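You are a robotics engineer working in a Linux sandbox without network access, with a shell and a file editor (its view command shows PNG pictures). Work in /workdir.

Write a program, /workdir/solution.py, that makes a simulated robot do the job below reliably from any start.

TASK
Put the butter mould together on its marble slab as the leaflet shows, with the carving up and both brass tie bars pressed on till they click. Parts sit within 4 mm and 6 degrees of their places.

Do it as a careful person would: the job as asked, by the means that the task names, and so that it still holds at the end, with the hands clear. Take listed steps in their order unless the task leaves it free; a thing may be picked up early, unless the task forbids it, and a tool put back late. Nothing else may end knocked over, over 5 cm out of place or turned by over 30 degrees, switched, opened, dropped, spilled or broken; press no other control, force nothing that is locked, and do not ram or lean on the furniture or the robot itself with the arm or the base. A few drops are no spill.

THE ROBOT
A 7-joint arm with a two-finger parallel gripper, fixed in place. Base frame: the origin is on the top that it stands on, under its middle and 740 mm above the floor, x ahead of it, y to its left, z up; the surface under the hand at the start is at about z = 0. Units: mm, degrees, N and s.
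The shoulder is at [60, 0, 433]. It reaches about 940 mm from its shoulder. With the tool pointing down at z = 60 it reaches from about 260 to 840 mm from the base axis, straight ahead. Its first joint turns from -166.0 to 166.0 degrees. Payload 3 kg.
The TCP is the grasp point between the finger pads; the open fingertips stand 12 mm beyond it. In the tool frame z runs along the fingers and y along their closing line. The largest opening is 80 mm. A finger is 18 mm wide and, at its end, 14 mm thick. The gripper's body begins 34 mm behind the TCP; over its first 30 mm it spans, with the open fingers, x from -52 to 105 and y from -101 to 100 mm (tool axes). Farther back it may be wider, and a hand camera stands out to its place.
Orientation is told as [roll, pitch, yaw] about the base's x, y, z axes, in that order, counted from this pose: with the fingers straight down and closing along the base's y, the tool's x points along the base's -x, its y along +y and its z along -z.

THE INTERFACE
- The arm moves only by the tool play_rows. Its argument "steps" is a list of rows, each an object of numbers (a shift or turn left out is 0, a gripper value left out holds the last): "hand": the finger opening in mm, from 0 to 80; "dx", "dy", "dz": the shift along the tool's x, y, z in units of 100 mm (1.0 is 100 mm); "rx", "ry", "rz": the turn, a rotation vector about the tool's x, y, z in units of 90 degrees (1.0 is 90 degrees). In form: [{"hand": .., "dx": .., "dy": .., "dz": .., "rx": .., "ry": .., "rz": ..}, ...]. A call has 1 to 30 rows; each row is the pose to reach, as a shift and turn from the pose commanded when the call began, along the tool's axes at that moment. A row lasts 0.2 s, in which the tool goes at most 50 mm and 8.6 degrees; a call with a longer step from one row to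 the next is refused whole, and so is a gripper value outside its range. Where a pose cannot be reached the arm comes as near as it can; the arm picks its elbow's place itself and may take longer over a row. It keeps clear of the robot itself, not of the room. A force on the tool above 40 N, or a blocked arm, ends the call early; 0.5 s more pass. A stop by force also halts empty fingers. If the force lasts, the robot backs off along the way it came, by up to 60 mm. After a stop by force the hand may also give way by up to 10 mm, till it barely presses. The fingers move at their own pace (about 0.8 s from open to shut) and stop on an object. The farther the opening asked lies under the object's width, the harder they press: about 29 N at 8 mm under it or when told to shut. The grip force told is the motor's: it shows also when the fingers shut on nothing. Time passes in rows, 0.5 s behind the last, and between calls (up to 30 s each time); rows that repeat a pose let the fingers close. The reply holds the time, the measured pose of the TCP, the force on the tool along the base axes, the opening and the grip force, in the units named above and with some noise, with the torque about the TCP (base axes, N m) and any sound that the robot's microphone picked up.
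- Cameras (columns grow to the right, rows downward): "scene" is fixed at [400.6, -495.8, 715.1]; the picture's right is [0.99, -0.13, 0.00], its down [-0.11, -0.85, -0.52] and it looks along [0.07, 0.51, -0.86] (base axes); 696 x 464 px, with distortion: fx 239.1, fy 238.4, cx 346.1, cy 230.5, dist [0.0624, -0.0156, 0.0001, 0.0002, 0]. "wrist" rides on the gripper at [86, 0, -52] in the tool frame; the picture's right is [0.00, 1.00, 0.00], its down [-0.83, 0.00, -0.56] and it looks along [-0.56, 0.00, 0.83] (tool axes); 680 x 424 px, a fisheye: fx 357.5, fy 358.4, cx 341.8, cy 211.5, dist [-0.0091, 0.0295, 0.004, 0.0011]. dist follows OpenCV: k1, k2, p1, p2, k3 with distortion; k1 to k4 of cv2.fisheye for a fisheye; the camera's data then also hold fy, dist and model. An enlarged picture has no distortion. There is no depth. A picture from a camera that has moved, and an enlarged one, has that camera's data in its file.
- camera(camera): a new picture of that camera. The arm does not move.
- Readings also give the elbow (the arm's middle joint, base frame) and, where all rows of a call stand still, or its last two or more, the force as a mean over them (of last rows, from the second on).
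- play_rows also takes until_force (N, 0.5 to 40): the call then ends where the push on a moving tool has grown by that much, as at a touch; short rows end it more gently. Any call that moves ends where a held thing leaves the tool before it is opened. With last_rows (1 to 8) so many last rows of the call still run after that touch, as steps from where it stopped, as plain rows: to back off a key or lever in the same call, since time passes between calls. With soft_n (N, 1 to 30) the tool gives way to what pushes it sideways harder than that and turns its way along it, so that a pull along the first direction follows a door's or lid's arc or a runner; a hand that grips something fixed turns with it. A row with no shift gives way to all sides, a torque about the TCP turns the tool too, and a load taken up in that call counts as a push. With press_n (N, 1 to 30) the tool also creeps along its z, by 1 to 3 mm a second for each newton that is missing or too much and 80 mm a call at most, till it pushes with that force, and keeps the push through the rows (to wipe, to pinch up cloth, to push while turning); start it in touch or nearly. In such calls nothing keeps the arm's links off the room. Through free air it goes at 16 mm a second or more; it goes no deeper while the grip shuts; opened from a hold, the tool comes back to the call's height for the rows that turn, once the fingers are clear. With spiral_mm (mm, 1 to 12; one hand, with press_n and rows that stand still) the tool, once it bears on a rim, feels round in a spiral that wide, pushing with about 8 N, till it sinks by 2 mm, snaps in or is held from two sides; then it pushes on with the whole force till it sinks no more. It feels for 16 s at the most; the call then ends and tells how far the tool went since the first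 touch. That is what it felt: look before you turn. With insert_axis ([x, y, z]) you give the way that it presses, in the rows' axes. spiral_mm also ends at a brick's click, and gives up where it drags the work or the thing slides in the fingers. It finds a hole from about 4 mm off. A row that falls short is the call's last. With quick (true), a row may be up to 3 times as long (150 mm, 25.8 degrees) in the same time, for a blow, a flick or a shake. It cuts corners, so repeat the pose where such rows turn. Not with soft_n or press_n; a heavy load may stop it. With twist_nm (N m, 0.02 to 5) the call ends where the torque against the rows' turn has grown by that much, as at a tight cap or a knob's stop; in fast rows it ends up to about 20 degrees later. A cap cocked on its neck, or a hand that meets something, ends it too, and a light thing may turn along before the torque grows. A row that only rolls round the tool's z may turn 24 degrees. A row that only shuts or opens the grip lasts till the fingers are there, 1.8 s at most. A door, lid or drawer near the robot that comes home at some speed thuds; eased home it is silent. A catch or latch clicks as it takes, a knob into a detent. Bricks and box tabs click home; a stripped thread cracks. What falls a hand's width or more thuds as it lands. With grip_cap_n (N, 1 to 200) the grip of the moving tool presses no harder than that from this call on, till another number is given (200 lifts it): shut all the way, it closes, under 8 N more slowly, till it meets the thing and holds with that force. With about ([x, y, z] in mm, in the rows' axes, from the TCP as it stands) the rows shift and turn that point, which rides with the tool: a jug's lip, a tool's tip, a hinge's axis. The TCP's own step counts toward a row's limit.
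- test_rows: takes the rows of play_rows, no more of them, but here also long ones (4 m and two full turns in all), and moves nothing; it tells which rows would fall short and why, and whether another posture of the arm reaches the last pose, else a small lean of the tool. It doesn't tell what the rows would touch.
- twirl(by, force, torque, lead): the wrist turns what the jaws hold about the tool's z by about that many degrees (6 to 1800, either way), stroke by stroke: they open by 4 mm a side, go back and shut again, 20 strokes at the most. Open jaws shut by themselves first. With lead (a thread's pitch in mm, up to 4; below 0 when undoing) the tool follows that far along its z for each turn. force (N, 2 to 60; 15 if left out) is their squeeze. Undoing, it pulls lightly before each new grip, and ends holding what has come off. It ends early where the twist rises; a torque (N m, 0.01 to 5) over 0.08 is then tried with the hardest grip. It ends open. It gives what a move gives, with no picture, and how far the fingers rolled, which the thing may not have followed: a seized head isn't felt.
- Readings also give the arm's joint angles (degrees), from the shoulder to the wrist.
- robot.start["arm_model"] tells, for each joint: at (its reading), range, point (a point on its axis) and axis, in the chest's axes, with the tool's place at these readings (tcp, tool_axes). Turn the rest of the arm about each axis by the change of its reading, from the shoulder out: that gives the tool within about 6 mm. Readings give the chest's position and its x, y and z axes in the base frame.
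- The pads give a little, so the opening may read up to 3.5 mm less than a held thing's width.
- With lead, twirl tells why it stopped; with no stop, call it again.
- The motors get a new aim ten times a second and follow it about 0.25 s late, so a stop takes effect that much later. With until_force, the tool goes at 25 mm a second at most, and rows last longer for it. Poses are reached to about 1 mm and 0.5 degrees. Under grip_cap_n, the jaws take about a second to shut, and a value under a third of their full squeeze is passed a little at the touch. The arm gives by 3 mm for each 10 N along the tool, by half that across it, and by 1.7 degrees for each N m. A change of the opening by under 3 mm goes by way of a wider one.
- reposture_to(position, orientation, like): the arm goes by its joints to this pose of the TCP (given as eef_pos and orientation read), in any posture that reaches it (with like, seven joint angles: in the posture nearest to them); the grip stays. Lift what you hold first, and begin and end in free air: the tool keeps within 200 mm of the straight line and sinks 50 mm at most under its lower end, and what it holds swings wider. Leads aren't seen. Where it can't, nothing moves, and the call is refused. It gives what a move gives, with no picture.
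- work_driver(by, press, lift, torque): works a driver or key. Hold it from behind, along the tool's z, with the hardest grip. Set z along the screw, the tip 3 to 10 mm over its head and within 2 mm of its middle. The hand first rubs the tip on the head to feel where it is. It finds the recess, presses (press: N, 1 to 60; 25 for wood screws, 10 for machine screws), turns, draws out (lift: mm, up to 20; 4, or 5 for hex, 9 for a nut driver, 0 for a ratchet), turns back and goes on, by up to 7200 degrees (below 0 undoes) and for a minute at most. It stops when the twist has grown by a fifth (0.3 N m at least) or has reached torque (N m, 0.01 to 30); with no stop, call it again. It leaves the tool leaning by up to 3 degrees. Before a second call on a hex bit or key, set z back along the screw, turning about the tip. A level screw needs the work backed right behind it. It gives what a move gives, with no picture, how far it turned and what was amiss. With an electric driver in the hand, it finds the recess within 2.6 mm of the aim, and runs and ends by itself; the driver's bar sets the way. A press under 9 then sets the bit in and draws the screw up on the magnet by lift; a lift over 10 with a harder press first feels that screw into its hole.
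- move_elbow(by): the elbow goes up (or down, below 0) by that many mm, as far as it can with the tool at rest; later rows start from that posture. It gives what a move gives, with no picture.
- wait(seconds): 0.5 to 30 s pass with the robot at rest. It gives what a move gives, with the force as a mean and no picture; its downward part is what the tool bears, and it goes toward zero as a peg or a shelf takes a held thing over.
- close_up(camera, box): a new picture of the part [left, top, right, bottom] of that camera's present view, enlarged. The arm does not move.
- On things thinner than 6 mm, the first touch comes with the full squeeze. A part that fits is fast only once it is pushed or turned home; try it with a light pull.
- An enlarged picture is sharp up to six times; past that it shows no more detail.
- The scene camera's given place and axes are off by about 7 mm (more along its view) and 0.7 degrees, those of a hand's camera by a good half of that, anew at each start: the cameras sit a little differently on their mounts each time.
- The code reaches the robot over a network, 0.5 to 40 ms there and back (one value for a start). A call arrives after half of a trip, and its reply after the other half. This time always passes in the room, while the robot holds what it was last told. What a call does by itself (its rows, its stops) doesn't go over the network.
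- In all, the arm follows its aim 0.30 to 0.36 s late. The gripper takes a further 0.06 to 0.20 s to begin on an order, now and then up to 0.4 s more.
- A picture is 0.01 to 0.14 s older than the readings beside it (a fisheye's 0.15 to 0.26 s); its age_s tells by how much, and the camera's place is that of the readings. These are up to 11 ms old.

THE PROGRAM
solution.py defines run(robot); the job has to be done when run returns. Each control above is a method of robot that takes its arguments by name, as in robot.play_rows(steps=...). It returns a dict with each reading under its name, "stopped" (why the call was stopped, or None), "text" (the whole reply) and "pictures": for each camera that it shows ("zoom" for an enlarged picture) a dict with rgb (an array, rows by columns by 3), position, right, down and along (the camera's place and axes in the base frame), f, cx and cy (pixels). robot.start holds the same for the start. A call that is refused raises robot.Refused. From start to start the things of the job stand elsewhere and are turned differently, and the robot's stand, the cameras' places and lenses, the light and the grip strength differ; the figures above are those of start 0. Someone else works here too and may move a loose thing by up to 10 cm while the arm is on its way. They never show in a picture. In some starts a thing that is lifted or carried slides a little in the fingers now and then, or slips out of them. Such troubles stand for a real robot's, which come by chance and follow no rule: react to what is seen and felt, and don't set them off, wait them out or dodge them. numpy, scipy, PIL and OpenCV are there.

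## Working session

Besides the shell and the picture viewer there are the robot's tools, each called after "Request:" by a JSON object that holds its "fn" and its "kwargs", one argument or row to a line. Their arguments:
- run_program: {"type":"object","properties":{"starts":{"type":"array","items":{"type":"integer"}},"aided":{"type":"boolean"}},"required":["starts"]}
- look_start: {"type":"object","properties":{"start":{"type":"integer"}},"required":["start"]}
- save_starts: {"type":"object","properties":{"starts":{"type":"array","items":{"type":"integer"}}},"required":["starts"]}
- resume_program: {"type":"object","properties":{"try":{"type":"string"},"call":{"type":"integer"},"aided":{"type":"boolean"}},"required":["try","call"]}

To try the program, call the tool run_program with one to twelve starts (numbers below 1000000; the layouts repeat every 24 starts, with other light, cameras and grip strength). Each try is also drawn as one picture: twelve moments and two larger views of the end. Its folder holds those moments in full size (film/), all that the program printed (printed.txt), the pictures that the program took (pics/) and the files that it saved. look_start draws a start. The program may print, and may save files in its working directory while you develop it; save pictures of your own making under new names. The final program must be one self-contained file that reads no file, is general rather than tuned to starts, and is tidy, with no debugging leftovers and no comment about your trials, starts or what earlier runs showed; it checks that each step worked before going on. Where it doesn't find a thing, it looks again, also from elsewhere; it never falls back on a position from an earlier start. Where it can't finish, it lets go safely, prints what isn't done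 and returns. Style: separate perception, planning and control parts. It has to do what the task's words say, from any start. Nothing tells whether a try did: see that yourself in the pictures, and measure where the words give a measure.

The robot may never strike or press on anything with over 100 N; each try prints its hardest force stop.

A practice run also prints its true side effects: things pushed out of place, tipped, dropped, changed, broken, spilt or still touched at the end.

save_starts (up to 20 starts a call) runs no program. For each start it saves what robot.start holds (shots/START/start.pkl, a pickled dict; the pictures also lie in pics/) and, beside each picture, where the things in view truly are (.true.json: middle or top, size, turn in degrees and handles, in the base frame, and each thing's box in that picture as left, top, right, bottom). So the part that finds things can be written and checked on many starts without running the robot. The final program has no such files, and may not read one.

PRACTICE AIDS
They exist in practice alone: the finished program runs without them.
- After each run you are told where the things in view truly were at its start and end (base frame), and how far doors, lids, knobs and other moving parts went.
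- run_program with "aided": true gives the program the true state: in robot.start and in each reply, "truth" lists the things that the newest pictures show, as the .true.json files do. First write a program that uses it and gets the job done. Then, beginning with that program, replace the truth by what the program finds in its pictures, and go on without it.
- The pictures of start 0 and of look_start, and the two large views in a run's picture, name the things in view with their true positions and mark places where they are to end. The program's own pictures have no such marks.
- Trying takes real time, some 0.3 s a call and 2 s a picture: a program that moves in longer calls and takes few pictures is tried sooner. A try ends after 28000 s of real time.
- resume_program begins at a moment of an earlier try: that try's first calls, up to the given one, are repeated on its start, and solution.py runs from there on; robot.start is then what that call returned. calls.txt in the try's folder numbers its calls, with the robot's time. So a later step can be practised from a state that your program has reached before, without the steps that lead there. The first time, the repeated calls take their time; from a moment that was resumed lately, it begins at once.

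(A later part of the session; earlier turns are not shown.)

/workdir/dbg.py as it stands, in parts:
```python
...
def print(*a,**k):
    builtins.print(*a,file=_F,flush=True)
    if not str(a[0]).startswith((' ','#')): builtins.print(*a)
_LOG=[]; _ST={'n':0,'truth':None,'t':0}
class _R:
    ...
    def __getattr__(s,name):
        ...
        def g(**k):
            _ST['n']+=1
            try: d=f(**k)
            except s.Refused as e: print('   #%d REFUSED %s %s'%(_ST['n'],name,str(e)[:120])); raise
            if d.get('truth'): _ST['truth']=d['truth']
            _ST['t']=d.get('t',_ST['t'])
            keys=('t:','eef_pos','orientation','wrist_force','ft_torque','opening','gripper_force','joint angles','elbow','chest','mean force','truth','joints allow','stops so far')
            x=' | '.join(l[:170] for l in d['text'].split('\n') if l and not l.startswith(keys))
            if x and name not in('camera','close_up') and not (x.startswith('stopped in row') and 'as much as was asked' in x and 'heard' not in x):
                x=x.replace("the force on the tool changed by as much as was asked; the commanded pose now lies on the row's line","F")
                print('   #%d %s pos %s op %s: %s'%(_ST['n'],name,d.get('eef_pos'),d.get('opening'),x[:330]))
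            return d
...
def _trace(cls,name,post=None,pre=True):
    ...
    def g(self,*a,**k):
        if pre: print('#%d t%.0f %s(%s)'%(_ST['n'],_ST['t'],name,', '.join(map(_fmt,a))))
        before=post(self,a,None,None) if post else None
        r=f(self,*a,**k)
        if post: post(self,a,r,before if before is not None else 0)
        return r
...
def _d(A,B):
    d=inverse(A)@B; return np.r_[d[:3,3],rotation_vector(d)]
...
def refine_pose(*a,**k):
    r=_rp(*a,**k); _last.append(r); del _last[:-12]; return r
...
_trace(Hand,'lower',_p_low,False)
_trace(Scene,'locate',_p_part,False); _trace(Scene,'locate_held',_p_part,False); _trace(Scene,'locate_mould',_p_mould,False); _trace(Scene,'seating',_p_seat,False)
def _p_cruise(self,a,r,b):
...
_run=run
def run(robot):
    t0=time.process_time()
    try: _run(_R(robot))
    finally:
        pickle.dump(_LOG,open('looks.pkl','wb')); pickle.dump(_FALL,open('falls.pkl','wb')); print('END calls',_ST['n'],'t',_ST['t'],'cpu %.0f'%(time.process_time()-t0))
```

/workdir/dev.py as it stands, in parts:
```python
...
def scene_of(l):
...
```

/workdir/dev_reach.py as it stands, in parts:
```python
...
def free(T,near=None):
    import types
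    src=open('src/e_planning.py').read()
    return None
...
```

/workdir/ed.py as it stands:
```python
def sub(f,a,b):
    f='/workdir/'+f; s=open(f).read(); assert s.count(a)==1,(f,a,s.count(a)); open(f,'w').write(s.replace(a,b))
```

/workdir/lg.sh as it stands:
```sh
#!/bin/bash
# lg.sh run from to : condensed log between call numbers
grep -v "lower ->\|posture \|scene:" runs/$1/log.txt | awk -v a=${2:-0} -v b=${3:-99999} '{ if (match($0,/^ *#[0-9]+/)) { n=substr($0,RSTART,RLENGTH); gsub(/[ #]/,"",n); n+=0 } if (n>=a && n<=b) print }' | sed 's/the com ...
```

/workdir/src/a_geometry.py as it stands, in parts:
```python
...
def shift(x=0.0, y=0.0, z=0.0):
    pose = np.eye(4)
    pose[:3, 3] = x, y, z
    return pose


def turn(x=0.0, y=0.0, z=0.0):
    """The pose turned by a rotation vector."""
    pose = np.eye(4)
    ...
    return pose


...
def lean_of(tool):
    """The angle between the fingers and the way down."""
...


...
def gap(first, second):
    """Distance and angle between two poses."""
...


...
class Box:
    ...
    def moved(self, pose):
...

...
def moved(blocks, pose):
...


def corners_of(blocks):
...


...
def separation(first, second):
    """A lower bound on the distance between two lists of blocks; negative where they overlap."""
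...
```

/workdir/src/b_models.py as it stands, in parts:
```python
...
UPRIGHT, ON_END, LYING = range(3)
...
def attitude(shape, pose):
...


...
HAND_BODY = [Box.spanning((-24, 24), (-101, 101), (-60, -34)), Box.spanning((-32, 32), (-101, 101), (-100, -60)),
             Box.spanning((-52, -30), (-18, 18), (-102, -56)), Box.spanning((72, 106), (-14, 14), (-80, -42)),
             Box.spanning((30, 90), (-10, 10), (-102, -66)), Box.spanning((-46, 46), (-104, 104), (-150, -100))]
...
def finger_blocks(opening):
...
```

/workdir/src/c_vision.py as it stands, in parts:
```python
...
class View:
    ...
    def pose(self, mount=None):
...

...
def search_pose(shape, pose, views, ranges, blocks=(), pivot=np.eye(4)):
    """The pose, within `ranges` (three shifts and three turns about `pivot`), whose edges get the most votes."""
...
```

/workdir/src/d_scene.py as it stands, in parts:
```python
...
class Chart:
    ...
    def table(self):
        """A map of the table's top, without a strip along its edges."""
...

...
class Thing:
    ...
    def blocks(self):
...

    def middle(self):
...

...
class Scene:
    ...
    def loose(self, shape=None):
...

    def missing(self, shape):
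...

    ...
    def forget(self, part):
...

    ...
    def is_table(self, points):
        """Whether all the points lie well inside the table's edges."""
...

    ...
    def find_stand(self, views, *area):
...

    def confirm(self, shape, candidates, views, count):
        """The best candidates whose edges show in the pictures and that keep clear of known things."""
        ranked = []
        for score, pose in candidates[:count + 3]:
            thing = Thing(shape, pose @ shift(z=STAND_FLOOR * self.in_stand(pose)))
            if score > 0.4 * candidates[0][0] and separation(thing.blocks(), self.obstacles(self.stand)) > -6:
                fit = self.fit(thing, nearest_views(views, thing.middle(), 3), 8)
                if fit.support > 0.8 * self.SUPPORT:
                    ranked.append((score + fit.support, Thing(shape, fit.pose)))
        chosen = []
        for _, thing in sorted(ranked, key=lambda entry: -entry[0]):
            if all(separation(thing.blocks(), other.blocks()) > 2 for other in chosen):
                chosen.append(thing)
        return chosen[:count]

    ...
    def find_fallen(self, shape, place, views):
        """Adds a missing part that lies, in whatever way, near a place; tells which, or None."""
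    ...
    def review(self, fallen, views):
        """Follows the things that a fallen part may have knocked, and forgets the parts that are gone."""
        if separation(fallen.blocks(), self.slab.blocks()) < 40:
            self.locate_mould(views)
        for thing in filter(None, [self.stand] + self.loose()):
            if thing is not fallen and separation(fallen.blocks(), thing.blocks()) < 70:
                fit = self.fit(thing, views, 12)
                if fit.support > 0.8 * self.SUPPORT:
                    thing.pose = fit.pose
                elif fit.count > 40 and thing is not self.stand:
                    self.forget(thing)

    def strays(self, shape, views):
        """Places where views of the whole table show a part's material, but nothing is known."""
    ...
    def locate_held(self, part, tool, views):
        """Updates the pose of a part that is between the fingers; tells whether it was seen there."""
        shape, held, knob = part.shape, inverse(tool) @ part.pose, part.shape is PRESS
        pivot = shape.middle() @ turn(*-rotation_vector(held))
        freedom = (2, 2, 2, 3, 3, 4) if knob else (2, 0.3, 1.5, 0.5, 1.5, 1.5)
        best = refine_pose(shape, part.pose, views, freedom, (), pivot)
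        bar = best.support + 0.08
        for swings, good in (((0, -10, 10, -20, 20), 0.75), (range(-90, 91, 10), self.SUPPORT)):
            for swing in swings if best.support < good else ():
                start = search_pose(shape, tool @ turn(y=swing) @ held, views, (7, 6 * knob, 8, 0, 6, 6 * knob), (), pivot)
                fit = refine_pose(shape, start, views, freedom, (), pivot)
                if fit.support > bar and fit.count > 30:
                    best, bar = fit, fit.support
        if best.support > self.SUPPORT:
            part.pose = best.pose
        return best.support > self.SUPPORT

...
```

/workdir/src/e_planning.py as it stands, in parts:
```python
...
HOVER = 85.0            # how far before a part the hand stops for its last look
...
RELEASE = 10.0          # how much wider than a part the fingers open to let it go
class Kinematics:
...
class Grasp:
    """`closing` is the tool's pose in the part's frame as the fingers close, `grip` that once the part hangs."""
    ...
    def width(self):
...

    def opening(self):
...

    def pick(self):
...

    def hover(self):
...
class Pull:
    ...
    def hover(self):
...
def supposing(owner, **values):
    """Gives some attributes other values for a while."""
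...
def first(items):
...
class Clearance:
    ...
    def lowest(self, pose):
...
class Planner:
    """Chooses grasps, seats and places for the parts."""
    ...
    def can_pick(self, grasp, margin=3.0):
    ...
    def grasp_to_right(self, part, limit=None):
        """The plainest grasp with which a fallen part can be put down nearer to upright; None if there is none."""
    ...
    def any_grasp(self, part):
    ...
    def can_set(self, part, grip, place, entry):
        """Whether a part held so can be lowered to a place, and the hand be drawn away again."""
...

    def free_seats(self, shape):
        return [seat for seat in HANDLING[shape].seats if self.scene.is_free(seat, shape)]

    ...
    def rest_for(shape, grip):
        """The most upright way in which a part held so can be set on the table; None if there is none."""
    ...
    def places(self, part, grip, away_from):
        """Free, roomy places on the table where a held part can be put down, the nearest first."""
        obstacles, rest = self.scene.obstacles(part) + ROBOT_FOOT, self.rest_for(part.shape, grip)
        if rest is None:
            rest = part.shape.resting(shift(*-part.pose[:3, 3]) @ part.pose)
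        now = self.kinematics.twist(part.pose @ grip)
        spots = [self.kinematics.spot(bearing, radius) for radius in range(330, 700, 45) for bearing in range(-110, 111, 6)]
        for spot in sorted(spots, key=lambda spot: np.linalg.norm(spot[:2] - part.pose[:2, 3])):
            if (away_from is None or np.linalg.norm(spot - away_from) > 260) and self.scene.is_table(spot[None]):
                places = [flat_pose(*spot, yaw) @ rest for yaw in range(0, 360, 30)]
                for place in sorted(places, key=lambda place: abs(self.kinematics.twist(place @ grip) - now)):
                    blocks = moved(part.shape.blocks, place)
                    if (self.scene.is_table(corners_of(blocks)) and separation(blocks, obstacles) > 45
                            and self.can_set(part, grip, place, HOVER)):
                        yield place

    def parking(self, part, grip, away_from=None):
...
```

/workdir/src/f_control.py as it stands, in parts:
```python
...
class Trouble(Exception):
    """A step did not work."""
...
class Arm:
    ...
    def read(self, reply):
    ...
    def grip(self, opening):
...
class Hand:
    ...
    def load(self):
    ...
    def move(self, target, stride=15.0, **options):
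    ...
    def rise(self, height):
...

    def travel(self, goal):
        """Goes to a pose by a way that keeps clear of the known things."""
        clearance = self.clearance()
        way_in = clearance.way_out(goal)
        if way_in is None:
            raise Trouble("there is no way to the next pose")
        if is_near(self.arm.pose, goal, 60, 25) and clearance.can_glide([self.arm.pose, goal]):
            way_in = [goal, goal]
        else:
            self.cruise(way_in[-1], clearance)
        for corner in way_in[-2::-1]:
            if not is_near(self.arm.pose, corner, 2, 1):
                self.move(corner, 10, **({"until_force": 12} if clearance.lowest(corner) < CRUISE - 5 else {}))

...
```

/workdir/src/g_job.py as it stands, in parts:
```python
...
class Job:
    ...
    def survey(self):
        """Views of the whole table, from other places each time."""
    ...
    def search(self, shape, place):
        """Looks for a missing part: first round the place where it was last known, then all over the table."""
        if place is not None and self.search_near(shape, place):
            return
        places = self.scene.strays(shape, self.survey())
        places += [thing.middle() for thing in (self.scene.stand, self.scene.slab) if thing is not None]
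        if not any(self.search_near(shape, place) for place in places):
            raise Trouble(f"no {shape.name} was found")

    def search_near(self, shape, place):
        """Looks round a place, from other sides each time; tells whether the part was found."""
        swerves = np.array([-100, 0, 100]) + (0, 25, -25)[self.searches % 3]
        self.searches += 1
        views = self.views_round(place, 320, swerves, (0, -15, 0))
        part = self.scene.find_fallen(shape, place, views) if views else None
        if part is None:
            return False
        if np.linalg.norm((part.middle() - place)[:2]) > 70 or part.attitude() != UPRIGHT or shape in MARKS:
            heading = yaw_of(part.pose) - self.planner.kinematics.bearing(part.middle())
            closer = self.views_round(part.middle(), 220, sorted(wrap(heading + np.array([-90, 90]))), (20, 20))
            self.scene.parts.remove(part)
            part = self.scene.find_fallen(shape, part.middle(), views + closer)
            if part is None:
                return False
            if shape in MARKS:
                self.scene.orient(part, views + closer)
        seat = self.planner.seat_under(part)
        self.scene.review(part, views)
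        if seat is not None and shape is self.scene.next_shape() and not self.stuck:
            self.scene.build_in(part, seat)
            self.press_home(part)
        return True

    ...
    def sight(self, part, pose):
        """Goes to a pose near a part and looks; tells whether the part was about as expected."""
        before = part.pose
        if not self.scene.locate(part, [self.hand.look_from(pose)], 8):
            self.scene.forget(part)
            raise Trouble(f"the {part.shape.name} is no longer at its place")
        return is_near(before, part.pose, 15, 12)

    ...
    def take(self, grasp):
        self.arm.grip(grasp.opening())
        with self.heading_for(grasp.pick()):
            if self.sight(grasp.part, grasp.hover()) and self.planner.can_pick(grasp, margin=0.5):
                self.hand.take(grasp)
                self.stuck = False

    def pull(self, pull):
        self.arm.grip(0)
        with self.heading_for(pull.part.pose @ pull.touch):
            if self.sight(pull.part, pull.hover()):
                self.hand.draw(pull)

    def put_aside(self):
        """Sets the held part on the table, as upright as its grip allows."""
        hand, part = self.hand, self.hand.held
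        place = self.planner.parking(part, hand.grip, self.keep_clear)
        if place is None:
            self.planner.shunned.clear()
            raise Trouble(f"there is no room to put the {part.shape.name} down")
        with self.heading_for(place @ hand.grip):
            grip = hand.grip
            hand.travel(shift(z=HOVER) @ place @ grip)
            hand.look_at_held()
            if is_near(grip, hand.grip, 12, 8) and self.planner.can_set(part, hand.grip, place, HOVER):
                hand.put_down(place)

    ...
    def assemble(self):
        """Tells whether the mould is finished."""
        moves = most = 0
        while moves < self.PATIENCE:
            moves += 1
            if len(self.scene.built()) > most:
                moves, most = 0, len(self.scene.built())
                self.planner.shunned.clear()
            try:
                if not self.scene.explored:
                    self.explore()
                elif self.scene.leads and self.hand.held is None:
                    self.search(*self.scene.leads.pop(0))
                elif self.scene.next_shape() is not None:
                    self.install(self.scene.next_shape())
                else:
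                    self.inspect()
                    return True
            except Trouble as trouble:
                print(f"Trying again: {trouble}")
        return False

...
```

View /workdir/v/a.png

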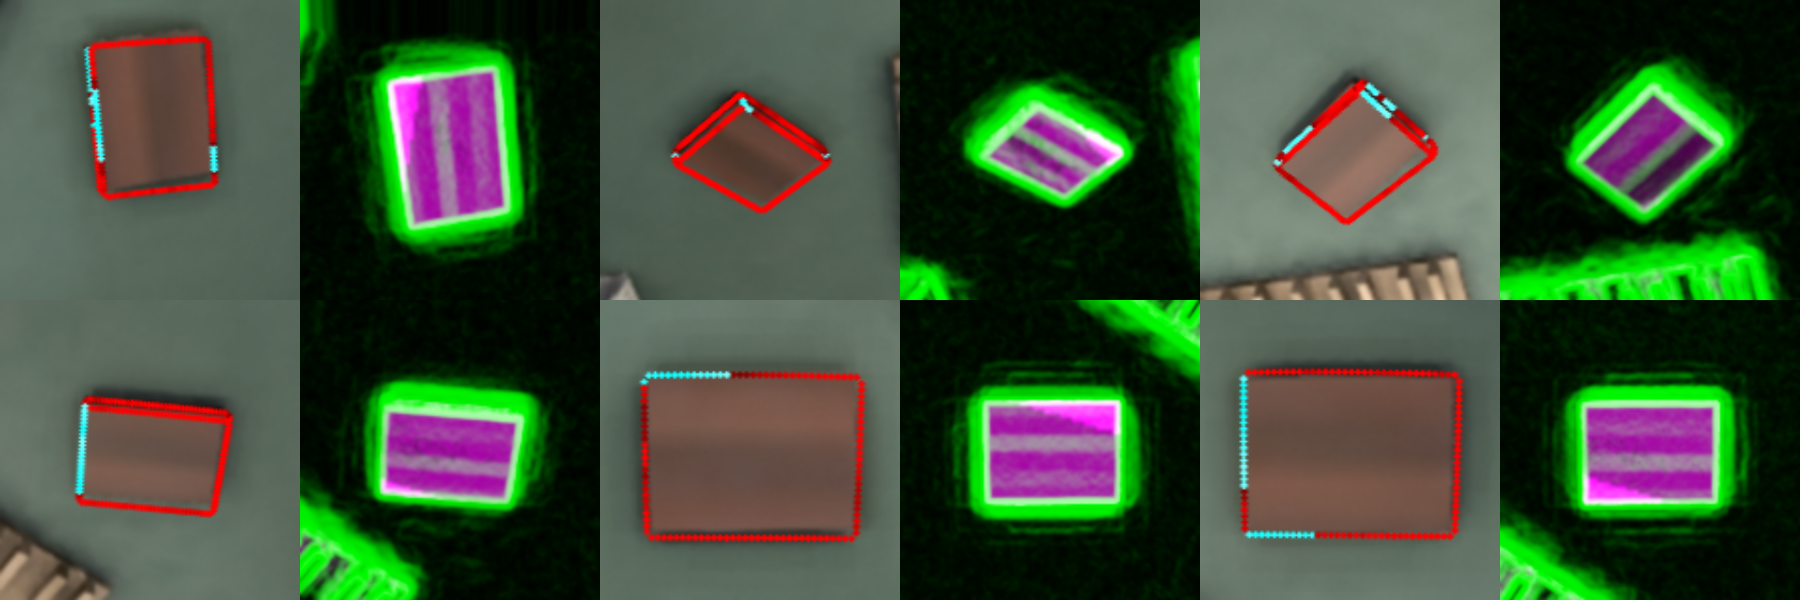

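```bash
cd /workdir && export OMP_NUM_THREADS=1 OPENBLAS_NUM_THREADS=1 && cat > e1.py <<'E'
from ed import sub
# retreat along the fingers
sub('src/f_control.py','''            self.scene.forget(part)
        self.rise(HOVER)
''','''            self.scene.forget(part)
        self.back_off()
''')
sub('src/f_control.py','''    def travel(self, goal):
''','''    def back_off(self):
        self.move(self.arm.pose @ shift(z=-HOVER), 8)

    def set_opening(self, opening):
        """Sets the empty fingers; if something is in their way, they first get clear of it."""
        self.arm.grip(opening)
        if self.arm.opening > opening + 3:
            self.arm.grip(self.arm.opening + RELEASE)
            self.back_off()
            self.arm.grip(opening)

    def travel(self, goal):
''')
sub('src/f_control.py','''            self.arm.grip(grasp.opening())
            self.move(grasp.hover(), 8)
''','''            self.arm.grip(max(grasp.opening(), self.arm.opening + RELEASE))
            self.scene.forget(part)
            self.back_off()
''')
sub('src/f_control.py','''        self.arm.grip(0)
        self.travel(shift(z=40) @ touch)
''','''        self.set_opening(0)
        self.travel(shift(z=40) @ touch)
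''')
sub('src/g_job.py','''        self.arm.grip(grasp.opening())
        with''','''        self.hand.set_opening(grasp.opening())
        with''')
sub('src/g_job.py','''        self.arm.grip(0)
        with''','''        self.hand.set_opening(0)
        with''')
sub('src/e_planning.py','''                    if (self.scene.is_table(corners_of(blocks)) and separation(blocks, obstacles) > 45
                            and self.can_set(part, grip, place, HOVER)):
                        yield place
''','''                    if (self.scene.is_table(corners_of(blocks)) and separation(blocks, obstacles) > 45
                            and self.can_put_down(part, grip, place)):
                        yield place
''')
sub('src/e_planning.py','''    def free_seats(self, shape):
''','''    def can_put_down(self, part, grip, place):
        """The same for a place on the table, which the hand leaves backward."""
        with supposing(part, pose=place):
            return self.can_pick(Grasp(part, grip, grip, 0)) and self.can_set(part, grip, place, HOVER)

    def free_seats(self, shape):
''')
sub('src/g_job.py','self.planner.can_set(part, hand.grip, place, HOVER):','self.planner.can_put_down(part, hand.grip, place):')
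# held part
sub('src/d_scene.py','''        bar = best.support + 0.08
        for swings, good in (((0, -10, 10, -20, 20), 0.75), (range(-90, 91, 10), self.SUPPORT)):
            for swing in swings if best.support < good else ():
                start = search_pose(shape, tool @ turn(y=swing) @ held, views, (7, 6 * knob, 8, 0, 6, 6 * knob), (), pivot)
                fit = refine_pose(shape, start, views, freedom, (), pivot)
                if fit.support > bar and fit.count > 30:
                    best, bar = fit, fit.support
''','''        bar = max(best.support + 0.08, 0.5)
        for swings, good in (((0, -10, 10, -20, 20), 0.75), (range(-90, 91, 10), self.SUPPORT)):
            for swing in swings if best.support < good else ():
                start = tool @ turn(y=swing) @ held
                sinks = (start @ shape.middle())[2, 3] < part.middle()[2] + 1
                if sinks or abs(swing) <= 20:
                    start = search_pose(shape, start, views, (7, 6 * knob, 8, 0, 6, 6 * knob), (), pivot)
                    fit = refine_pose(shape, start, views, freedom, (), pivot)
                    if fit.support > bar + abs(swing) / 500 and fit.count > 30:
                        best, bar = fit, fit.support
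''')
# stand
sub('src/d_scene.py','''    def confirm(self, shape''','''    def follow_stand(self, views):
        """Updates the stand's pose if the views show it."""
        fit = self.fit(self.stand, views, 12)
        if fit.support > 0.7 * self.SUPPORT and fit.doubt < 2.5:
            self.stand.pose = fit.pose
        elif fit.count > 200:
            self.find_stand(views, self.stand.middle(), (300, 300))

    def confirm(self, shape''')
sub('src/d_scene.py','''        for thing in filter(None, [self.stand] + self.loose()):
            if thing is not fallen and separation(fallen.blocks(), thing.blocks()) < 70:
                fit = self.fit(thing, views, 12)
                if fit.support > 0.8 * self.SUPPORT:
                    thing.pose = fit.pose
                elif fit.count > 40 and thing is not self.stand:
                    self.forget(thing)
''','''        for part in self.loose():
            if part is not fallen and separation(fallen.blocks(), part.blocks()) < 70:
                fit = self.fit(part, views, 12)
                if fit.support > 0.8 * self.SUPPORT:
                    part.pose = fit.pose
                elif fit.count > 40:
                    self.forget(part)
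''')
sub('src/g_job.py','''        part = self.scene.find_fallen(shape, place, views) if views else None
''','''        if views and self.scene.stand:
            self.scene.follow_stand(views)
        part = self.scene.find_fallen(shape, place, views) if views else None
''')
sub('src/g_job.py','''        """Looks for a missing part: first round the place where it was last known, then all over the table."""
        if place is not None and self.search_near(shape, place):
            return
        places = self.scene.strays(shape, self.survey())
        places += [thing.middle() for thing in (self.scene.stand, self.scene.slab) if thing is not None]
        if not any(self.search_near(shape, place) for place in places):
            raise Trouble(f"no {shape.name} was found")
''','''        """Looks for a missing part: first round the place where it was last known, then all over the table."""
        if self.scene.missing(shape) and (place is None or not self.search_near(shape, place)):
            places = self.scene.strays(shape, self.survey())
            places += [thing.middle() for thing in (self.scene.stand, self.scene.slab) if thing is not None]
            if not any(self.search_near(shape, place) for place in places):
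                print(f"No {shape.name} was found so far.")
''')
sub('src/g_job.py','''                    self.search(*self.scene.leads.pop(0))
''','''                    self.search(*self.scene.leads[0])
                    del self.scene.leads[0]
''')
E
python3 e1.py && python3 - <<'E'
s=open('/workdir/dbg.py').read()
s=s.replace("            _ST['n']+=1\n","            _ST['n']+=1\n            if _ST['n']>1100: raise SystemError('too many calls')\n")
s=s.replace("_trace(Scene,'locate',_p_part,False);","""def _p_stand(self,a,r,b):
    if b is None: return self.stand.pose.copy()
    if gap(b,self.stand.pose)[0]>3: print('     stand moved',_d(b,self.stand.pose)[[0,1,5]])
_trace(Scene,'follow_stand',_p_stand,False)
_trace(Scene,'locate',_p_part,False);""")
s=s.replace("    try: _run(_R(robot))\n","    try: _run(_R(robot))\n    except SystemError as e: print('ABORT',e)\n")
s=s.replace("if not str(a[0]).startswith((' ','#')): builtins.print(*a)","if not str(a[0]).startswith((' ','#','Trying')): builtins.print(*a)")
open('/workdir/dbg.py','w').write(s)
E
./build.sh dbg.py drop.py; (ALL= H=0 python3 dev_fall.py 020_start0 020_start4 020_start11 > v/f0.txt &  H=1 python3 dev_fall.py 020_start0 020_start4 020_start11 > v/f1.txt; wait); cat v/f0.txt v/f1.txt
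```

```text
2604 solution.py
020_start0 0 side board 3 ROUGH 1.5 4.1 ([560.0, 346.0, 27.0], 90) [561. 347.  28.]
18 cases, 10.2 s each
18 cases, 10.9 s each
```

Request:
{"fn": "run_program", "kwargs": {
  "starts": [7,14,15,16],
  "aided": true
}}

```text
start 7: the program ran to its end; ended at 1272 s after 503 calls; force stops 0; side effects: none; picture: runs/021_start7/film.png
truly, at the start (base frame, mm): marble slab middle [410.0, 144.0, 43.0], turned -36.0 degrees; carved plate middle [252.0, 30.0, 8.0], turned -116.0 degrees; grooved side board middle [839.0, 259.0, 26.0], turned 153.0 degrees; dark end board middle [581.0, 269.0, 32.0], turned -140.0 degrees; grooved side board middle [617.0, 300.0, 32.0], turned 130.0 degrees; dark end board middle [547.0, 241.0, 32.0], turned -140.0 degrees; butter press middle [372.0, -103.0, 37.0], turned -121.0 degrees; brass tie bar middle [277.0, -237.0, 8.0], turned -111.0 degrees; brass tie bar middle [97.0, -314.0, 8.0], turned -123.0 degrees; butter mould leaflet middle [652.0, -131.0, 133.0], turned -130.0 degrees; board stand middle [602.0, 287.0, 9.0], turned -140.0 degrees
truly, at the end (base frame, mm): marble slab middle [410.0, 144.0, 43.0], turned -36.0 degrees; carved plate middle [410.0, 145.0, 32.0], turned -37.0 degrees; grooved side board middle [839.0, 259.0, 26.0], turned 153.0 degrees; dark end board middle [582.0, 270.0, 32.0], turned -141.0 degrees; grooved side board middle [461.0, 261.0, 20.0], turned 122.0 degrees; dark end board middle [550.0, 244.0, 32.0], turned -141.0 degrees; butter press middle [372.0, -103.0, 37.0], turned -121.0 degrees; brass tie bar middle [277.0, -237.0, 8.0], turned -111.0 degrees; brass tie bar middle [97.0, -314.0, 8.0], turned -123.0 degrees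; board stand middle [604.0, 288.0, 9.0], turned -141.0 degrees; butter mould leaflet middle [652.0, -131.0, 133.0], turned -130.0 degrees
Not done: 2 side board not in place; 2 end board not in place; 2 tie bar not in place; 1 butter press not in place; the last check
END calls 503 t 1272.5 cpu 441

start 14: the program ran to its end; ended at 1057 s after 550 calls; force stops 0; side effects: bm end1 is still touched; picture: runs/021_start14/film.png
truly, at the start (base frame, mm): marble slab middle [416.0, -126.0, 43.0], turned -76.0 degrees; carved plate middle [196.0, -47.0, 8.0], turned 179.0 degrees; grooved side board middle [755.0, -196.0, 32.0], turned 97.0 degrees; dark end board middle [656.0, -209.0, 32.0], turned -173.0 degrees; grooved side board middle [851.0, -155.0, 26.0], turned 93.0 degrees; dark end board middle [612.0, -215.0, 32.0], turned -173.0 degrees; butter press middle [146.0, -241.0, 37.0], turned -139.0 degrees; brass tie bar middle [275.0, -285.0, 8.0], turned 80.0 degrees; brass tie bar middle [31.0, -247.0, 8.0], turned -7.0 degrees; butter mould leaflet middle [387.0, -443.0, 133.0], turned 175.0 degrees; board stand middle [684.0, -205.0, 9.0], turned -173.0 degrees
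truly, at the end (base frame, mm): marble slab middle [416.0, -126.0, 43.0], turned -76.0 degrees; carved plate middle [416.0, -126.0, 32.0], turned -76.0 degrees; grooved side board middle [378.0, -135.0, 50.0], turned 104.0 degrees; dark end board middle [401.0, -68.0, 50.0], turned 104.0 degrees; grooved side board middle [454.0, -116.0, 50.0], turned 104.0 degrees; dark end board middle [611.0, -76.0, 90.0], turned -147.0 degrees; butter press middle [146.0, -241.0, 37.0], turned -139.0 degrees; brass tie bar middle [275.0, -285.0, 8.0], turned 80.0 degrees; brass tie bar middle [31.0, -247.0, 8.0], turned -7.0 degrees; board stand middle [685.0, -205.0, 9.0], turned -173.0 degrees; butter mould leaflet middle [387.0, -443.0, 133.0], turned 175.0 degrees
While withdrawing: there is no room to put the end board down
While withdrawing: there is no room to put the end board down
While withdrawing: there is no room to put the end board down
While withdrawing: there is no room to put the end board down
Not done: 1 end board not in place; 2 tie bar not in place; 1 butter press not in place; the last check
END calls 550 t 1056.8 cpu 176

start 15: the program ran to its end; ended at 367 s after 189 calls; force stops 0; side effects: bm side1 is still touched; picture: runs/021_start15/film.png
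truly, at the start (base frame, mm): marble slab middle [576.0, 201.0, 43.0], turned -134.0 degrees; carved plate middle [363.0, 175.0, 8.0], turned -129.0 degrees; grooved side board middle [471.0, 387.0, 26.0], turned 1.0 degrees; dark end board middle [803.0, 294.0, 32.0], turned -132.0 degrees; grooved side board middle [684.0, 462.0, 26.0], turned 89.0 degrees; dark end board middle [774.0, 261.0, 32.0], turned -132.0 degrees; butter press middle [528.0, -118.0, 37.0], turned 130.0 degrees; brass tie bar middle [431.0, 20.0, 8.0], turned 131.0 degrees; brass tie bar middle [282.0, -45.0, 8.0], turned -100.0 degrees; board stand middle [822.0, 314.0, 9.0], turned -132.0 degrees; butter mould leaflet middle [804.0, 10.0, 133.0], turned -140.0 degrees
truly, at the end (base frame, mm): marble slab middle [576.0, 201.0, 43.0], turned -134.0 degrees; carved plate middle [577.0, 201.0, 32.0], turned -134.0 degrees; grooved side board middle [471.0, 387.0, 26.0], turned 1.0 degrees; dark end board middle [803.0, 294.0, 32.0], turned -132.0 degrees; grooved side board middle [445.0, 259.0, 170.0], turned 113.0 degrees; dark end board middle [774.0, 261.0, 32.0], turned -132.0 degrees; butter press middle [528.0, -118.0, 37.0], turned 130.0 degrees; brass tie bar middle [431.0, 20.0, 8.0], turned 131.0 degrees; brass tie bar middle [282.0, -45.0, 8.0], turned -100.0 degrees; board stand middle [822.0, 314.0, 9.0], turned -132.0 degrees
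While withdrawing: there is no room to put the side board down
While withdrawing: there is no room to put the side board down
While withdrawing: there is no room to put the side board down
While withdrawing: there is no room to put the side board down
Not done: 2 side board not in place; 2 end board not in place; 2 tie bar not in place; 1 butter press not in place; the last check
END calls 189 t 367.2 cpu 86

start 16: the program ran to its end; ended at 837 s after 429 calls; force stops 0; side effects: bm end0 is still touched; picture: runs/021_start16/film.png
truly, at the start (base frame, mm): marble slab middle [412.0, 293.0, 43.0], turned -41.0 degrees; carved plate middle [385.0, 27.0, 8.0], turned -162.0 degrees; grooved side board middle [715.0, 417.0, 32.0], turned 131.0 degrees; dark end board middle [640.0, 351.0, 32.0], turned -139.0 degrees; grooved side board middle [676.0, 382.0, 32.0], turned 131.0 degrees; dark end board middle [607.0, 322.0, 32.0], turned -139.0 degrees; butter press middle [332.0, -149.0, 37.0], turned -30.0 degrees; brass tie bar middle [195.0, -51.0, 8.0], turned 112.0 degrees; brass tie bar middle [273.0, 85.0, 8.0], turned 142.0 degrees; butter mould leaflet middle [704.0, 29.0, 133.0], turned -142.0 degrees; board stand middle [661.0, 369.0, 9.0], turned -139.0 degrees
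truly, at the end (base frame, mm): marble slab middle [412.0, 293.0, 43.0], turned -41.0 degrees; carved plate middle [413.0, 293.0, 32.0], turned -41.0 degrees; grooved side board middle [438.0, 323.0, 50.0], turned -41.0 degrees; dark end board middle [458.0, 546.0, 91.0], turned -45.0 degrees; grooved side board middle [387.0, 264.0, 50.0], turned -41.0 degrees; dark end board middle [607.0, 322.0, 32.0], turned -139.0 degrees; butter press middle [332.0, -149.0, 37.0], turned -30.0 degrees; brass tie bar middle [195.0, -51.0, 8.0], turned 112.0 degrees; brass tie bar middle [273.0, 85.0, 8.0], turned 142.0 degrees; board stand middle [661.0, 370.0, 9.0], turned -139.0 degrees
While withdrawing: there is no room to put the end board down
While withdrawing: there is no room to put the end board down
While withdrawing: there is no room to put the end board down
While withdrawing: there is no room to put the end board down
Not done: 2 end board not in place; 2 tie bar not in place; 1 butter press not in place; the last check
END calls 429 t 836.8 cpu 171
```

```bash
cd /workdir; cat > tr.sh <<'E'
#!/bin/bash
# tr.sh runs : troubles only
for r in "$@"; do echo "== $r"; ./lg.sh $r | grep "Trying\|FORCED\|fallen\|put_down\|press_home\|stand moved\|pull(\|No \|blocked\|above 40\|While\|find_mould\|orient" | cut -c1-${W:-150}; done
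E
chmod +x tr.sh; ./tr.sh 021_start7 021_start14 021_start15 021_start16
```

```text
== 021_start7
 FORCED DROP side board at [533.7 220.1 145.5] room 23 tilt [-0. -0. -0.]
Trying again: the side board slipped out of the fingers
 fallen side board -> [461.1 262.2 19.4] att 2 up [ -0. -88. 48.] true ([461.0, 261.0, 20.0], 61, [0.0, 41.0])
 fallen side board -> [461.2 262.2 19.7] att 2 up [ -0. -88. 47.] true ([461.0, 261.0, 20.0], 61, [0.0, 41.0])
Trying again: the side board cannot be reached
 fallen side board -> [461.3 262.5 19.5] att 2 up [ -0. -88. 48.] true ([461.0, 261.0, 20.0], 61, [0.0, 41.0])
 fallen side board -> [461.1 262.4 19.9] att 2 up [ -0. -88. 48.] true ([461.0, 261.0, 20.0], 61, [0.0, 41.0])
Trying again: the side board cannot be reached
 fallen side board -> [461.5 262.1 19.4] att 2 up [ 0. -88. 48.] true ([461.0, 261.0, 20.0], 61, [0.0, 41.0])
 fallen side board -> [461.4 262.2 19.6] att 2 up [ 0. -88. 47.] true ([461.0, 261.0, 20.0], 61, [0.0, 41.0])
Trying again: the side board cannot be reached
 fallen side board -> [461.3 262.2 19.2] att 2 up [ -0. -88. 48.] true ([461.0, 261.0, 20.0], 61, [0.0, 41.0])
 fallen side board -> [461.3 262.2 19.5] att 2 up [ -0. -88. 47.] true ([461.0, 261.0, 20.0], 61, [0.0, 41.0])
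Trying again: the side board cannot be reached
 fallen side board -> [461.1 262.5 19.4] att 2 up [ -0. -88. 48.] true ([461.0, 261.0, 20.0], 61, [0.0, 41.0])
 fallen side board -> [461.2 262.4 19.5] att 2 up [ -0. -88. 47.] true ([461.0, 261.0, 20.0], 61, [0.0, 41.0])
Trying again: the side board cannot be reached
 fallen side board -> [461.5 262. 19.5] att 2 up [ 0. -88. 48.] true ([461.0, 261.0, 20.0], 61, [0.0, 41.0])
 fallen side board -> [461.4 262.1 19.8] att 2 up [ 0. -88. 47.] true ([461.0, 261.0, 20.0], 61, [0.0, 41.0])
Trying again: the side board cannot be reached
 fallen side board -> [461.2 262.1 19.1] att 2 up [ -0. -88. 48.] true ([461.0, 261.0, 20.0], 61, [0.0, 41.0])
 fallen side board -> [461.3 262.1 19.3] att 2 up [ -0. -88. 47.] true ([461.0, 261.0, 20.0], 61, [0.0, 41.0])
Trying again: the side board cannot be reached
 fallen side board -> [461.3 262.2 19.1] att 2 up [ -0. -88. 48.] true ([461.0, 261.0, 20.0], 61, [0.0, 41.0])
 fallen side board -> [461.2 262.2 19.5] att 2 up [ -0. -88. 47.] true ([461.0, 261.0, 20.0], 61, [0.0, 41.0])
Trying again: the side board cannot be reached
 fallen side board -> [461.4 262.3 19.2] att 2 up [ 0. -88. 48.] true ([461.0, 261.0, 20.0], 61, [0.0, 41.0])
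 fallen side board -> [461.4 262.3 19.5] att 2 up [ 0. -88. 47.] true ([461.0, 261.0, 20.0], 61, [0.0, 41.0])
Trying again: the side board cannot be reached
 fallen side board -> [461.2 262.2 19.3] att 2 up [ -0. -88. 48.] true ([461.0, 261.0, 20.0], 61, [0.0, 41.0])
 fallen side board -> [461.2 262.3 19.5] att 2 up [ -0. -88. 47.] true ([461.0, 261.0, 20.0], 61, [0.0, 41.0])
Trying again: the side board cannot be reached
 fallen side board -> [461.3 262.3 19.2] att 2 up [ -0. -88. 48.] true ([461.0, 261.0, 20.0], 61, [0.0, 41.0])
 fallen side board -> [461.2 262.3 19.5] att 2 up [ -0. -88. 47.] true ([461.0, 261.0, 20.0], 61, [0.0, 41.0])
Trying again: the side board cannot be reached
 fallen side board -> [461.7 262.2 19.2] att 2 up [ 0. -88. 48.] true ([461.0, 261.0, 20.0], 61, [0.0, 41.0])
 fallen side board -> [461.5 262.1 19.6] att 2 up [ 0. -88. 47.] true ([461.0, 261.0, 20.0], 61, [0.0, 41.0])
Trying again: the side board cannot be reached
 fallen side board -> [461.2 262.3 19.3] att 2 up [ -0. -88. 48.] true ([461.0, 261.0, 20.0], 61, [0.0, 41.0])
 fallen side board -> [461.1 262.2 19.6] att 2 up [ -0. -88. 48.] true ([461.0, 261.0, 20.0], 61, [0.0, 41.0])
Trying again: the side board cannot be reached
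 fallen side board -> [461.3 262.2 19.6] att 2 up [ -0. -88. 48.] true ([461.0, 261.0, 20.0], 61, [0.0, 41.0])
 fallen side board -> [461.2 262.3 19.8] att 2 up [ -0. -88. 47.] true ([461.0, 261.0, 20.0], 61, [0.0, 41.0])
Trying again: the side board cannot be reached
 fallen side board -> [461.6 262.2 19.1] att 2 up [ 0. -88. 48.] true ([461.0, 261.0, 20.0], 61, [0.0, 41.0])
 fallen side board -> [461.4 262.1 19.5] att 2 up [ 0. -88. 47.] true ([461.0, 261.0, 20.0], 61, [0.0, 41.0])
== 021_start14
#88 t143 put_down(P([377.1 91. 0. ] 30))
Trying again: the carved plate slipped out of the fingers
 fallen carved plate -> [ 417.4 -125.6 32. ] att 0 up [ -0. 0. 100.] true ([416.0, -126.0, 32.0], 0, [24.0, 40.0])
 fallen carved plate -> [ 417.3 -125.7 32. ] att 2 up [ -0. -0. -100.] true ([416.0, -126.0, 32.0], 0, [24.0, 40.0])
 orient ['0.00', '0.32'] up [ -0. 0. 100.]
#144 t247 press_home(carved plate)
 FORCED DROP side board at [ 665.2 -192.5 142.2] room 47 tilt [-2.8 7.4 0. ]
Trying again: the side board slipped out of the fingers
 fallen side board -> [ 710. -211.8 27. ] att 2 up [ -0. 100. 0.] true ([708.0, -212.0, 27.0], 90, [18.0, 36.0])
 fallen side board -> [ 709.7 -211.7 27. ] att 2 up [ 0. 100. 0.] true ([708.0, -212.0, 27.0], 90, [18.0, 36.0])
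#207 t399 put_down(P([672.6 -89.7 85. ] 0))
Trying again: the side board slipped out of the fingers
 fallen side board -> [635.9 64.4 9. ] att 2 up [ -0. -100. 0.] true ([634.0, 64.0, 9.0], 90, [0.0, 18.0])
 fallen side board -> [635.7 64.5 9. ] att 2 up [ -0. -100. 0.] true ([634.0, 64.0, 9.0], 90, [0.0, 18.0])
#279 t550 put_down(P([591. 25.7 85. ] 30))
#315 t612 put_down(P([568.7 35.6 52. ] -120))
 FORCED DROP side board at [ 822.3 -125.1 141. ] room 86 tilt [-1.8 11.3 0. ]
Trying again: the side board slipped out of the fingers
 fallen side board -> [ 829.1 -134.3 26. ] att 0 up [ 0. -0. 100.] true ([828.0, -134.0, 26.0], 0, [0.0, 52.0])
 FORCED DROP end board at [ 611.6 -202.9 114.2] room 55 tilt [-13.2 9. -0. ]
Trying again: the end board slipped out of the fingers
 fallen end board -> [ 573.9 -286.9 5. ] att 2 up [ -0. 100. 0.] true ([573.0, -287.0, 5.0], 90, [0.0, 10.0])
 fallen end board -> [ 573.8 -286.8 5. ] att 2 up [ 0. -100. 0.] true ([573.0, -287.0, 5.0], 90, [0.0, 10.0])
#527 t1013 put_down(P([622.5 -54.7 5. ] 150))
Trying again: there is no room to put the end board down
Trying again: there is no room to put the end board down
Trying again: there is no room to put the end board down
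Trying again: there is no room to put the end board down
Trying again: there is no room to put the end board down
Trying again: there is no room to put the end board down
Trying again: there is no room to put the end board down
Trying again: there is no room to put the end board down
Trying again: there is no room to put the end board down
Trying again: there is no room to put the end board down
Trying again: there is no room to put the end board down
Trying again: there is no room to put the end board down
Trying again: there is no room to put the end board down
Trying again: there is no room to put the end board down
Trying again: there is no room to put the end board down
Trying again: there is no room to put the end board down
Trying again: there is no room to put the end board down
Trying again: there is no room to put the end board down
Trying again: there is no room to put the end board down
Trying again: there is no room to put the end board down
Trying again: there is no room to put the end board down
Trying again: there is no room to put the end board down
Trying again: there is no room to put the end board down
Trying again: there is no room to put the end board down
Trying again: there is no room to put the end board down
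Trying again: there is no room to put the end board down
While withdrawing: there is no room to put the end board down
While withdrawing: there is no room to put the end board down
While withdrawing: there is no room to put the end board down
While withdrawing: there is no room to put the end board down
== 021_start15
 FORCED DROP side board at [572. 257.2 156.9] room 35 tilt [-1.9 1.4 -0. ]
Trying again: the side board slipped out of the fingers
 fallen side board -> [574.1 228.4 48.1] att 2 up [ 0. -100. 0.] true ([575.0, 227.0, 49.0], 90, [40.0, 58.0])
 fallen side board -> [574.1 228.4 48.1] att 2 up [ -0. -100. 0.] true ([575.0, 227.0, 49.0], 90, [40.0, 58.0])
#167 t319 put_down(P([458.5 282.5 85. ] -120))
Trying again: there is no room to put the side board down
Trying again: there is no room to put the side board down
Trying again: there is no room to put the side board down
Trying again: there is no room to put the side board down
Trying again: there is no room to put the side board down
Trying again: there is no room to put the side board down
Trying again: there is no room to put the side board down
Trying again: there is no room to put the side board down
Trying again: there is no room to put the side board down
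Trying again: there is no room to put the side board down
Trying again: there is no room to put the side board down
Trying again: there is no room to put the side board down
Trying again: there is no room to put the side board down
Trying again: there is no room to put the side board down
Trying again: there is no room to put the side board down
Trying again: there is no room to put the side board down
Trying again: there is no room to put the side board down
Trying again: there is no room to put the side board down
Trying again: there is no room to put the side board down
Trying again: there is no room to put the side board down
Trying again: there is no room to put the side board down
Trying again: there is no room to put the side board down
Trying again: there is no room to put the side board down
Trying again: there is no room to put the side board down
Trying again: there is no room to put the side board down
While withdrawing: there is no room to put the side board down
While withdrawing: there is no room to put the side board down
While withdrawing: there is no room to put the side board down
While withdrawing: there is no room to put the side board down
== 021_start16
Trying again: the hand was held up on its way
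Trying again: the carved plate is no longer at its place
 stand moved [-5. 2.5 -0.9]
 fallen carved plate -> [335.7 -4.1 8. ] att 0 up [ 0. -0. 100.] true ([335.0, -4.0, 8.0], 0, [0.0, 16.0])
 fallen carved plate -> [336. -4. 8.] att 2 up [ 0. 0. -100.] true ([335.0, -4.0, 8.0], 0, [0.0, 16.0])
 orient ['0.00', '0.35'] up [ 0. -0. 100.]
 FORCED DROP side board at [565.8 360.4 147.5] room 36 tilt [ 0.7 -4.4 -0. ]
Trying again: the side board slipped out of the fingers
 stand moved [ 4.4 -1.5 0.7]
 fallen side board -> [571.7 369.3 54.3] att 0 up [36. 0. 93.] true ([571.0, 369.0, 55.0], 21, [0.0, 109.0])
Trying again: the side board is no longer at its place
 fallen side board -> [549. 388.8 9. ] att 2 up [ -0. -100. 0.] true ([548.0, 389.0, 9.0], 90, [0.0, 18.0])
 fallen side board -> [548.9 388.8 9. ] att 2 up [ -0. -100. 0.] true ([548.0, 389.0, 9.0], 90, [0.0, 18.0])
 FORCED DROP side board at [565.7 426.7 202.8] room 83 tilt [-4.2 -4.8 0. ]
Trying again: the side board slipped out of the fingers
 fallen side board -> [546.7 390.4 9. ] att 2 up [ 0. -100. 0.] true ([546.0, 390.0, 9.0], 90, [0.0, 18.0])
 fallen side board -> [546.7 390.4 9. ] att 2 up [ 0. -100. 0.] true ([546.0, 390.0, 9.0], 90, [0.0, 18.0])
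#305 t598 put_down(P([576.7 427.5 85. ] -150))
#329 t646 put_down(P([539.4 496.2 0. ] -30))
 FORCED DROP end board at [414.8 353.5 149.8] room 30 tilt [ 7.9 -6.5 -0. ]
Trying again: the end board slipped out of the fingers
 fallen end board -> [459.9 546.9 5. ] att 2 up [ 0. -100. 0.] true ([458.0, 546.0, 5.0], 90, [0.0, 10.0])
 fallen end board -> [458.8 545.9 5. ] att 2 up [ -0. 100. 0.] true ([458.0, 546.0, 5.0], 90, [0.0, 10.0])
Trying again: there is no room to put the end board down
Trying again: there is no room to put the end board down
Trying again: there is no room to put the end board down
Trying again: there is no room to put the end board down
Trying again: there is no room to put the end board down
Trying again: there is no room to put the end board down
Trying again: there is no room to put the end board down
Trying again: there is no room to put the end board down
Trying again: there is no room to put the end board down
Trying again: there is no room to put the end board down
Trying again: there is no room to put the end board down
Trying again: there is no room to put the end board down
Trying again: there is no room to put the end board down
Trying again: there is no room to put the end board down
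Trying again: there is no room to put the end board down
Trying again: there is no room to put the end board down
Trying again: there is no room to put the end board down
Trying again: there is no room to put the end board down
Trying again: there is no room to put the end board down
Trying again: there is no room to put the end board down
Trying again: there is no room to put the end board down
Trying again: there is no room to put the end board down
Trying again: there is no room to put the end board down
Trying again: there is no room to put the end board down
Trying again: there is no room to put the end board down
Trying again: there is no room to put the end board down
Trying again: there is no room to put the end board down
While withdrawing: there is no room to put the end board down
While withdrawing: there is no room to put the end board down
While withdrawing: there is no room to put the end board down
While withdrawing: there is no room to put the end board down
```

```bash
cd /workdir && export OMP_NUM_THREADS=1 OPENBLAS_NUM_THREADS=1 && sed -i 's/| cut -c1-${W:-150}; done/| cut -c1-${W:-150} | awk '"'"'{k=substr($0,1,40); c[k]++; if (c[k]<=(index($0,"Trying")?4:2)) print}'"'"'; done/' tr.sh && for s in 14 15 16; do ./lg.sh 021_start$s | grep -v "no room" | tail -9 | cut -c1-170; echo; done; cat > t9.py <<'E'
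from dev import *
for s in (14,15,16):
    L=pickle.load(open('runs/021_start%d/looks.pkl'%s,'rb')); l=L[-1]
    K=Kinematics(pickle.load(open('shots/%d/start.pkl'%s,'rb')))
    sc,h=scene_of(l); sc.is_table=lambda p:True; P=Planner(K,sc)
    part=[p for p in sc.loose() if p.attitude()!=UPRIGHT][0]
    t=time.time(); g=P.grasp_to_right(part); print(s,part.shape.name,part.middle(),part.attitude(),h is not None,time.time()-t)
    if g is None: print('none'); g=P.any_grasp(part)
    print(g.grip[:3,3],'lean',lean_of(g.pick()))
    r=P.rest_for(part.shape,g.grip); print('rest',attitude(part.shape,r),lean_of(r@g.grip),(r@g.grip)[:3,3], lowest(moved(finger_blocks(g.width()+10),r@g.grip)),lowest(moved(HAND_BODY,r@g.grip)))
    t=time.time(); print(first(P.places(part,g.grip,None)) is not None,time.time()-t)
E
python3 t9.py
```

```text
#550 t1057 put_aside()
#550 t1057 put_aside()
#550 t1057 withdraw()
#550 t1057 put_aside()
#550 t1057 put_aside()
#550 t1057 put_aside()
#550 t1057 put_aside()
Not done: 1 end board not in place; 2 tie bar not in place; 1 butter press not in place; the last check
END calls 550 t 1056.8 cpu 176

#189 t367 put_aside()
#189 t367 put_aside()
#189 t367 withdraw()
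#189 t367 put_aside()
#189 t367 put_aside()
#189 t367 put_aside()
#189 t367 put_aside()
Not done: 2 side board not in place; 2 end board not in place; 2 tie bar not in place; 1 butter press not in place; the last check
END calls 189 t 367.2 cpu 86

#429 t837 put_aside()
#429 t837 put_aside()
#429 t837 withdraw()
#429 t837 put_aside()
#429 t837 put_aside()
#429 t837 put_aside()
#429 t837 put_aside()
Not done: 2 end board not in place; 2 tie bar not in place; 1 butter press not in place; the last check
END calls 429 t 836.8 cpu 171

14 end board [609.5  -77.22   5.  ] 2 False 0.3254241943359375
[ -0.   -11.61  12.  ] lean 50.00000000000001
rest 0 40.00000000000001 [ -0.   -11.61  40.  ] 25.0223781953934 4.0383799842239085
False 3.180088758468628
15 side board [445.5  260.02  85.  ] 1 False 1.084456443786621
[-73.   0.  12.] lean 50.00000000000001
rest 0 39.99999999999999 [73.  0. 40.] 25.02237819539343 4.038379984223948
False 3.641813039779663
16 end board [458.83 545.95   5.  ] 2 False 0.3372194766998291
[ 0.   11.61 40.  ] lean 49.99995949793772
rest 0 40.00000000000001 [ 0.   11.61 40.  ] 25.022386400899663 4.038388189730174
False 2.925915241241455
```

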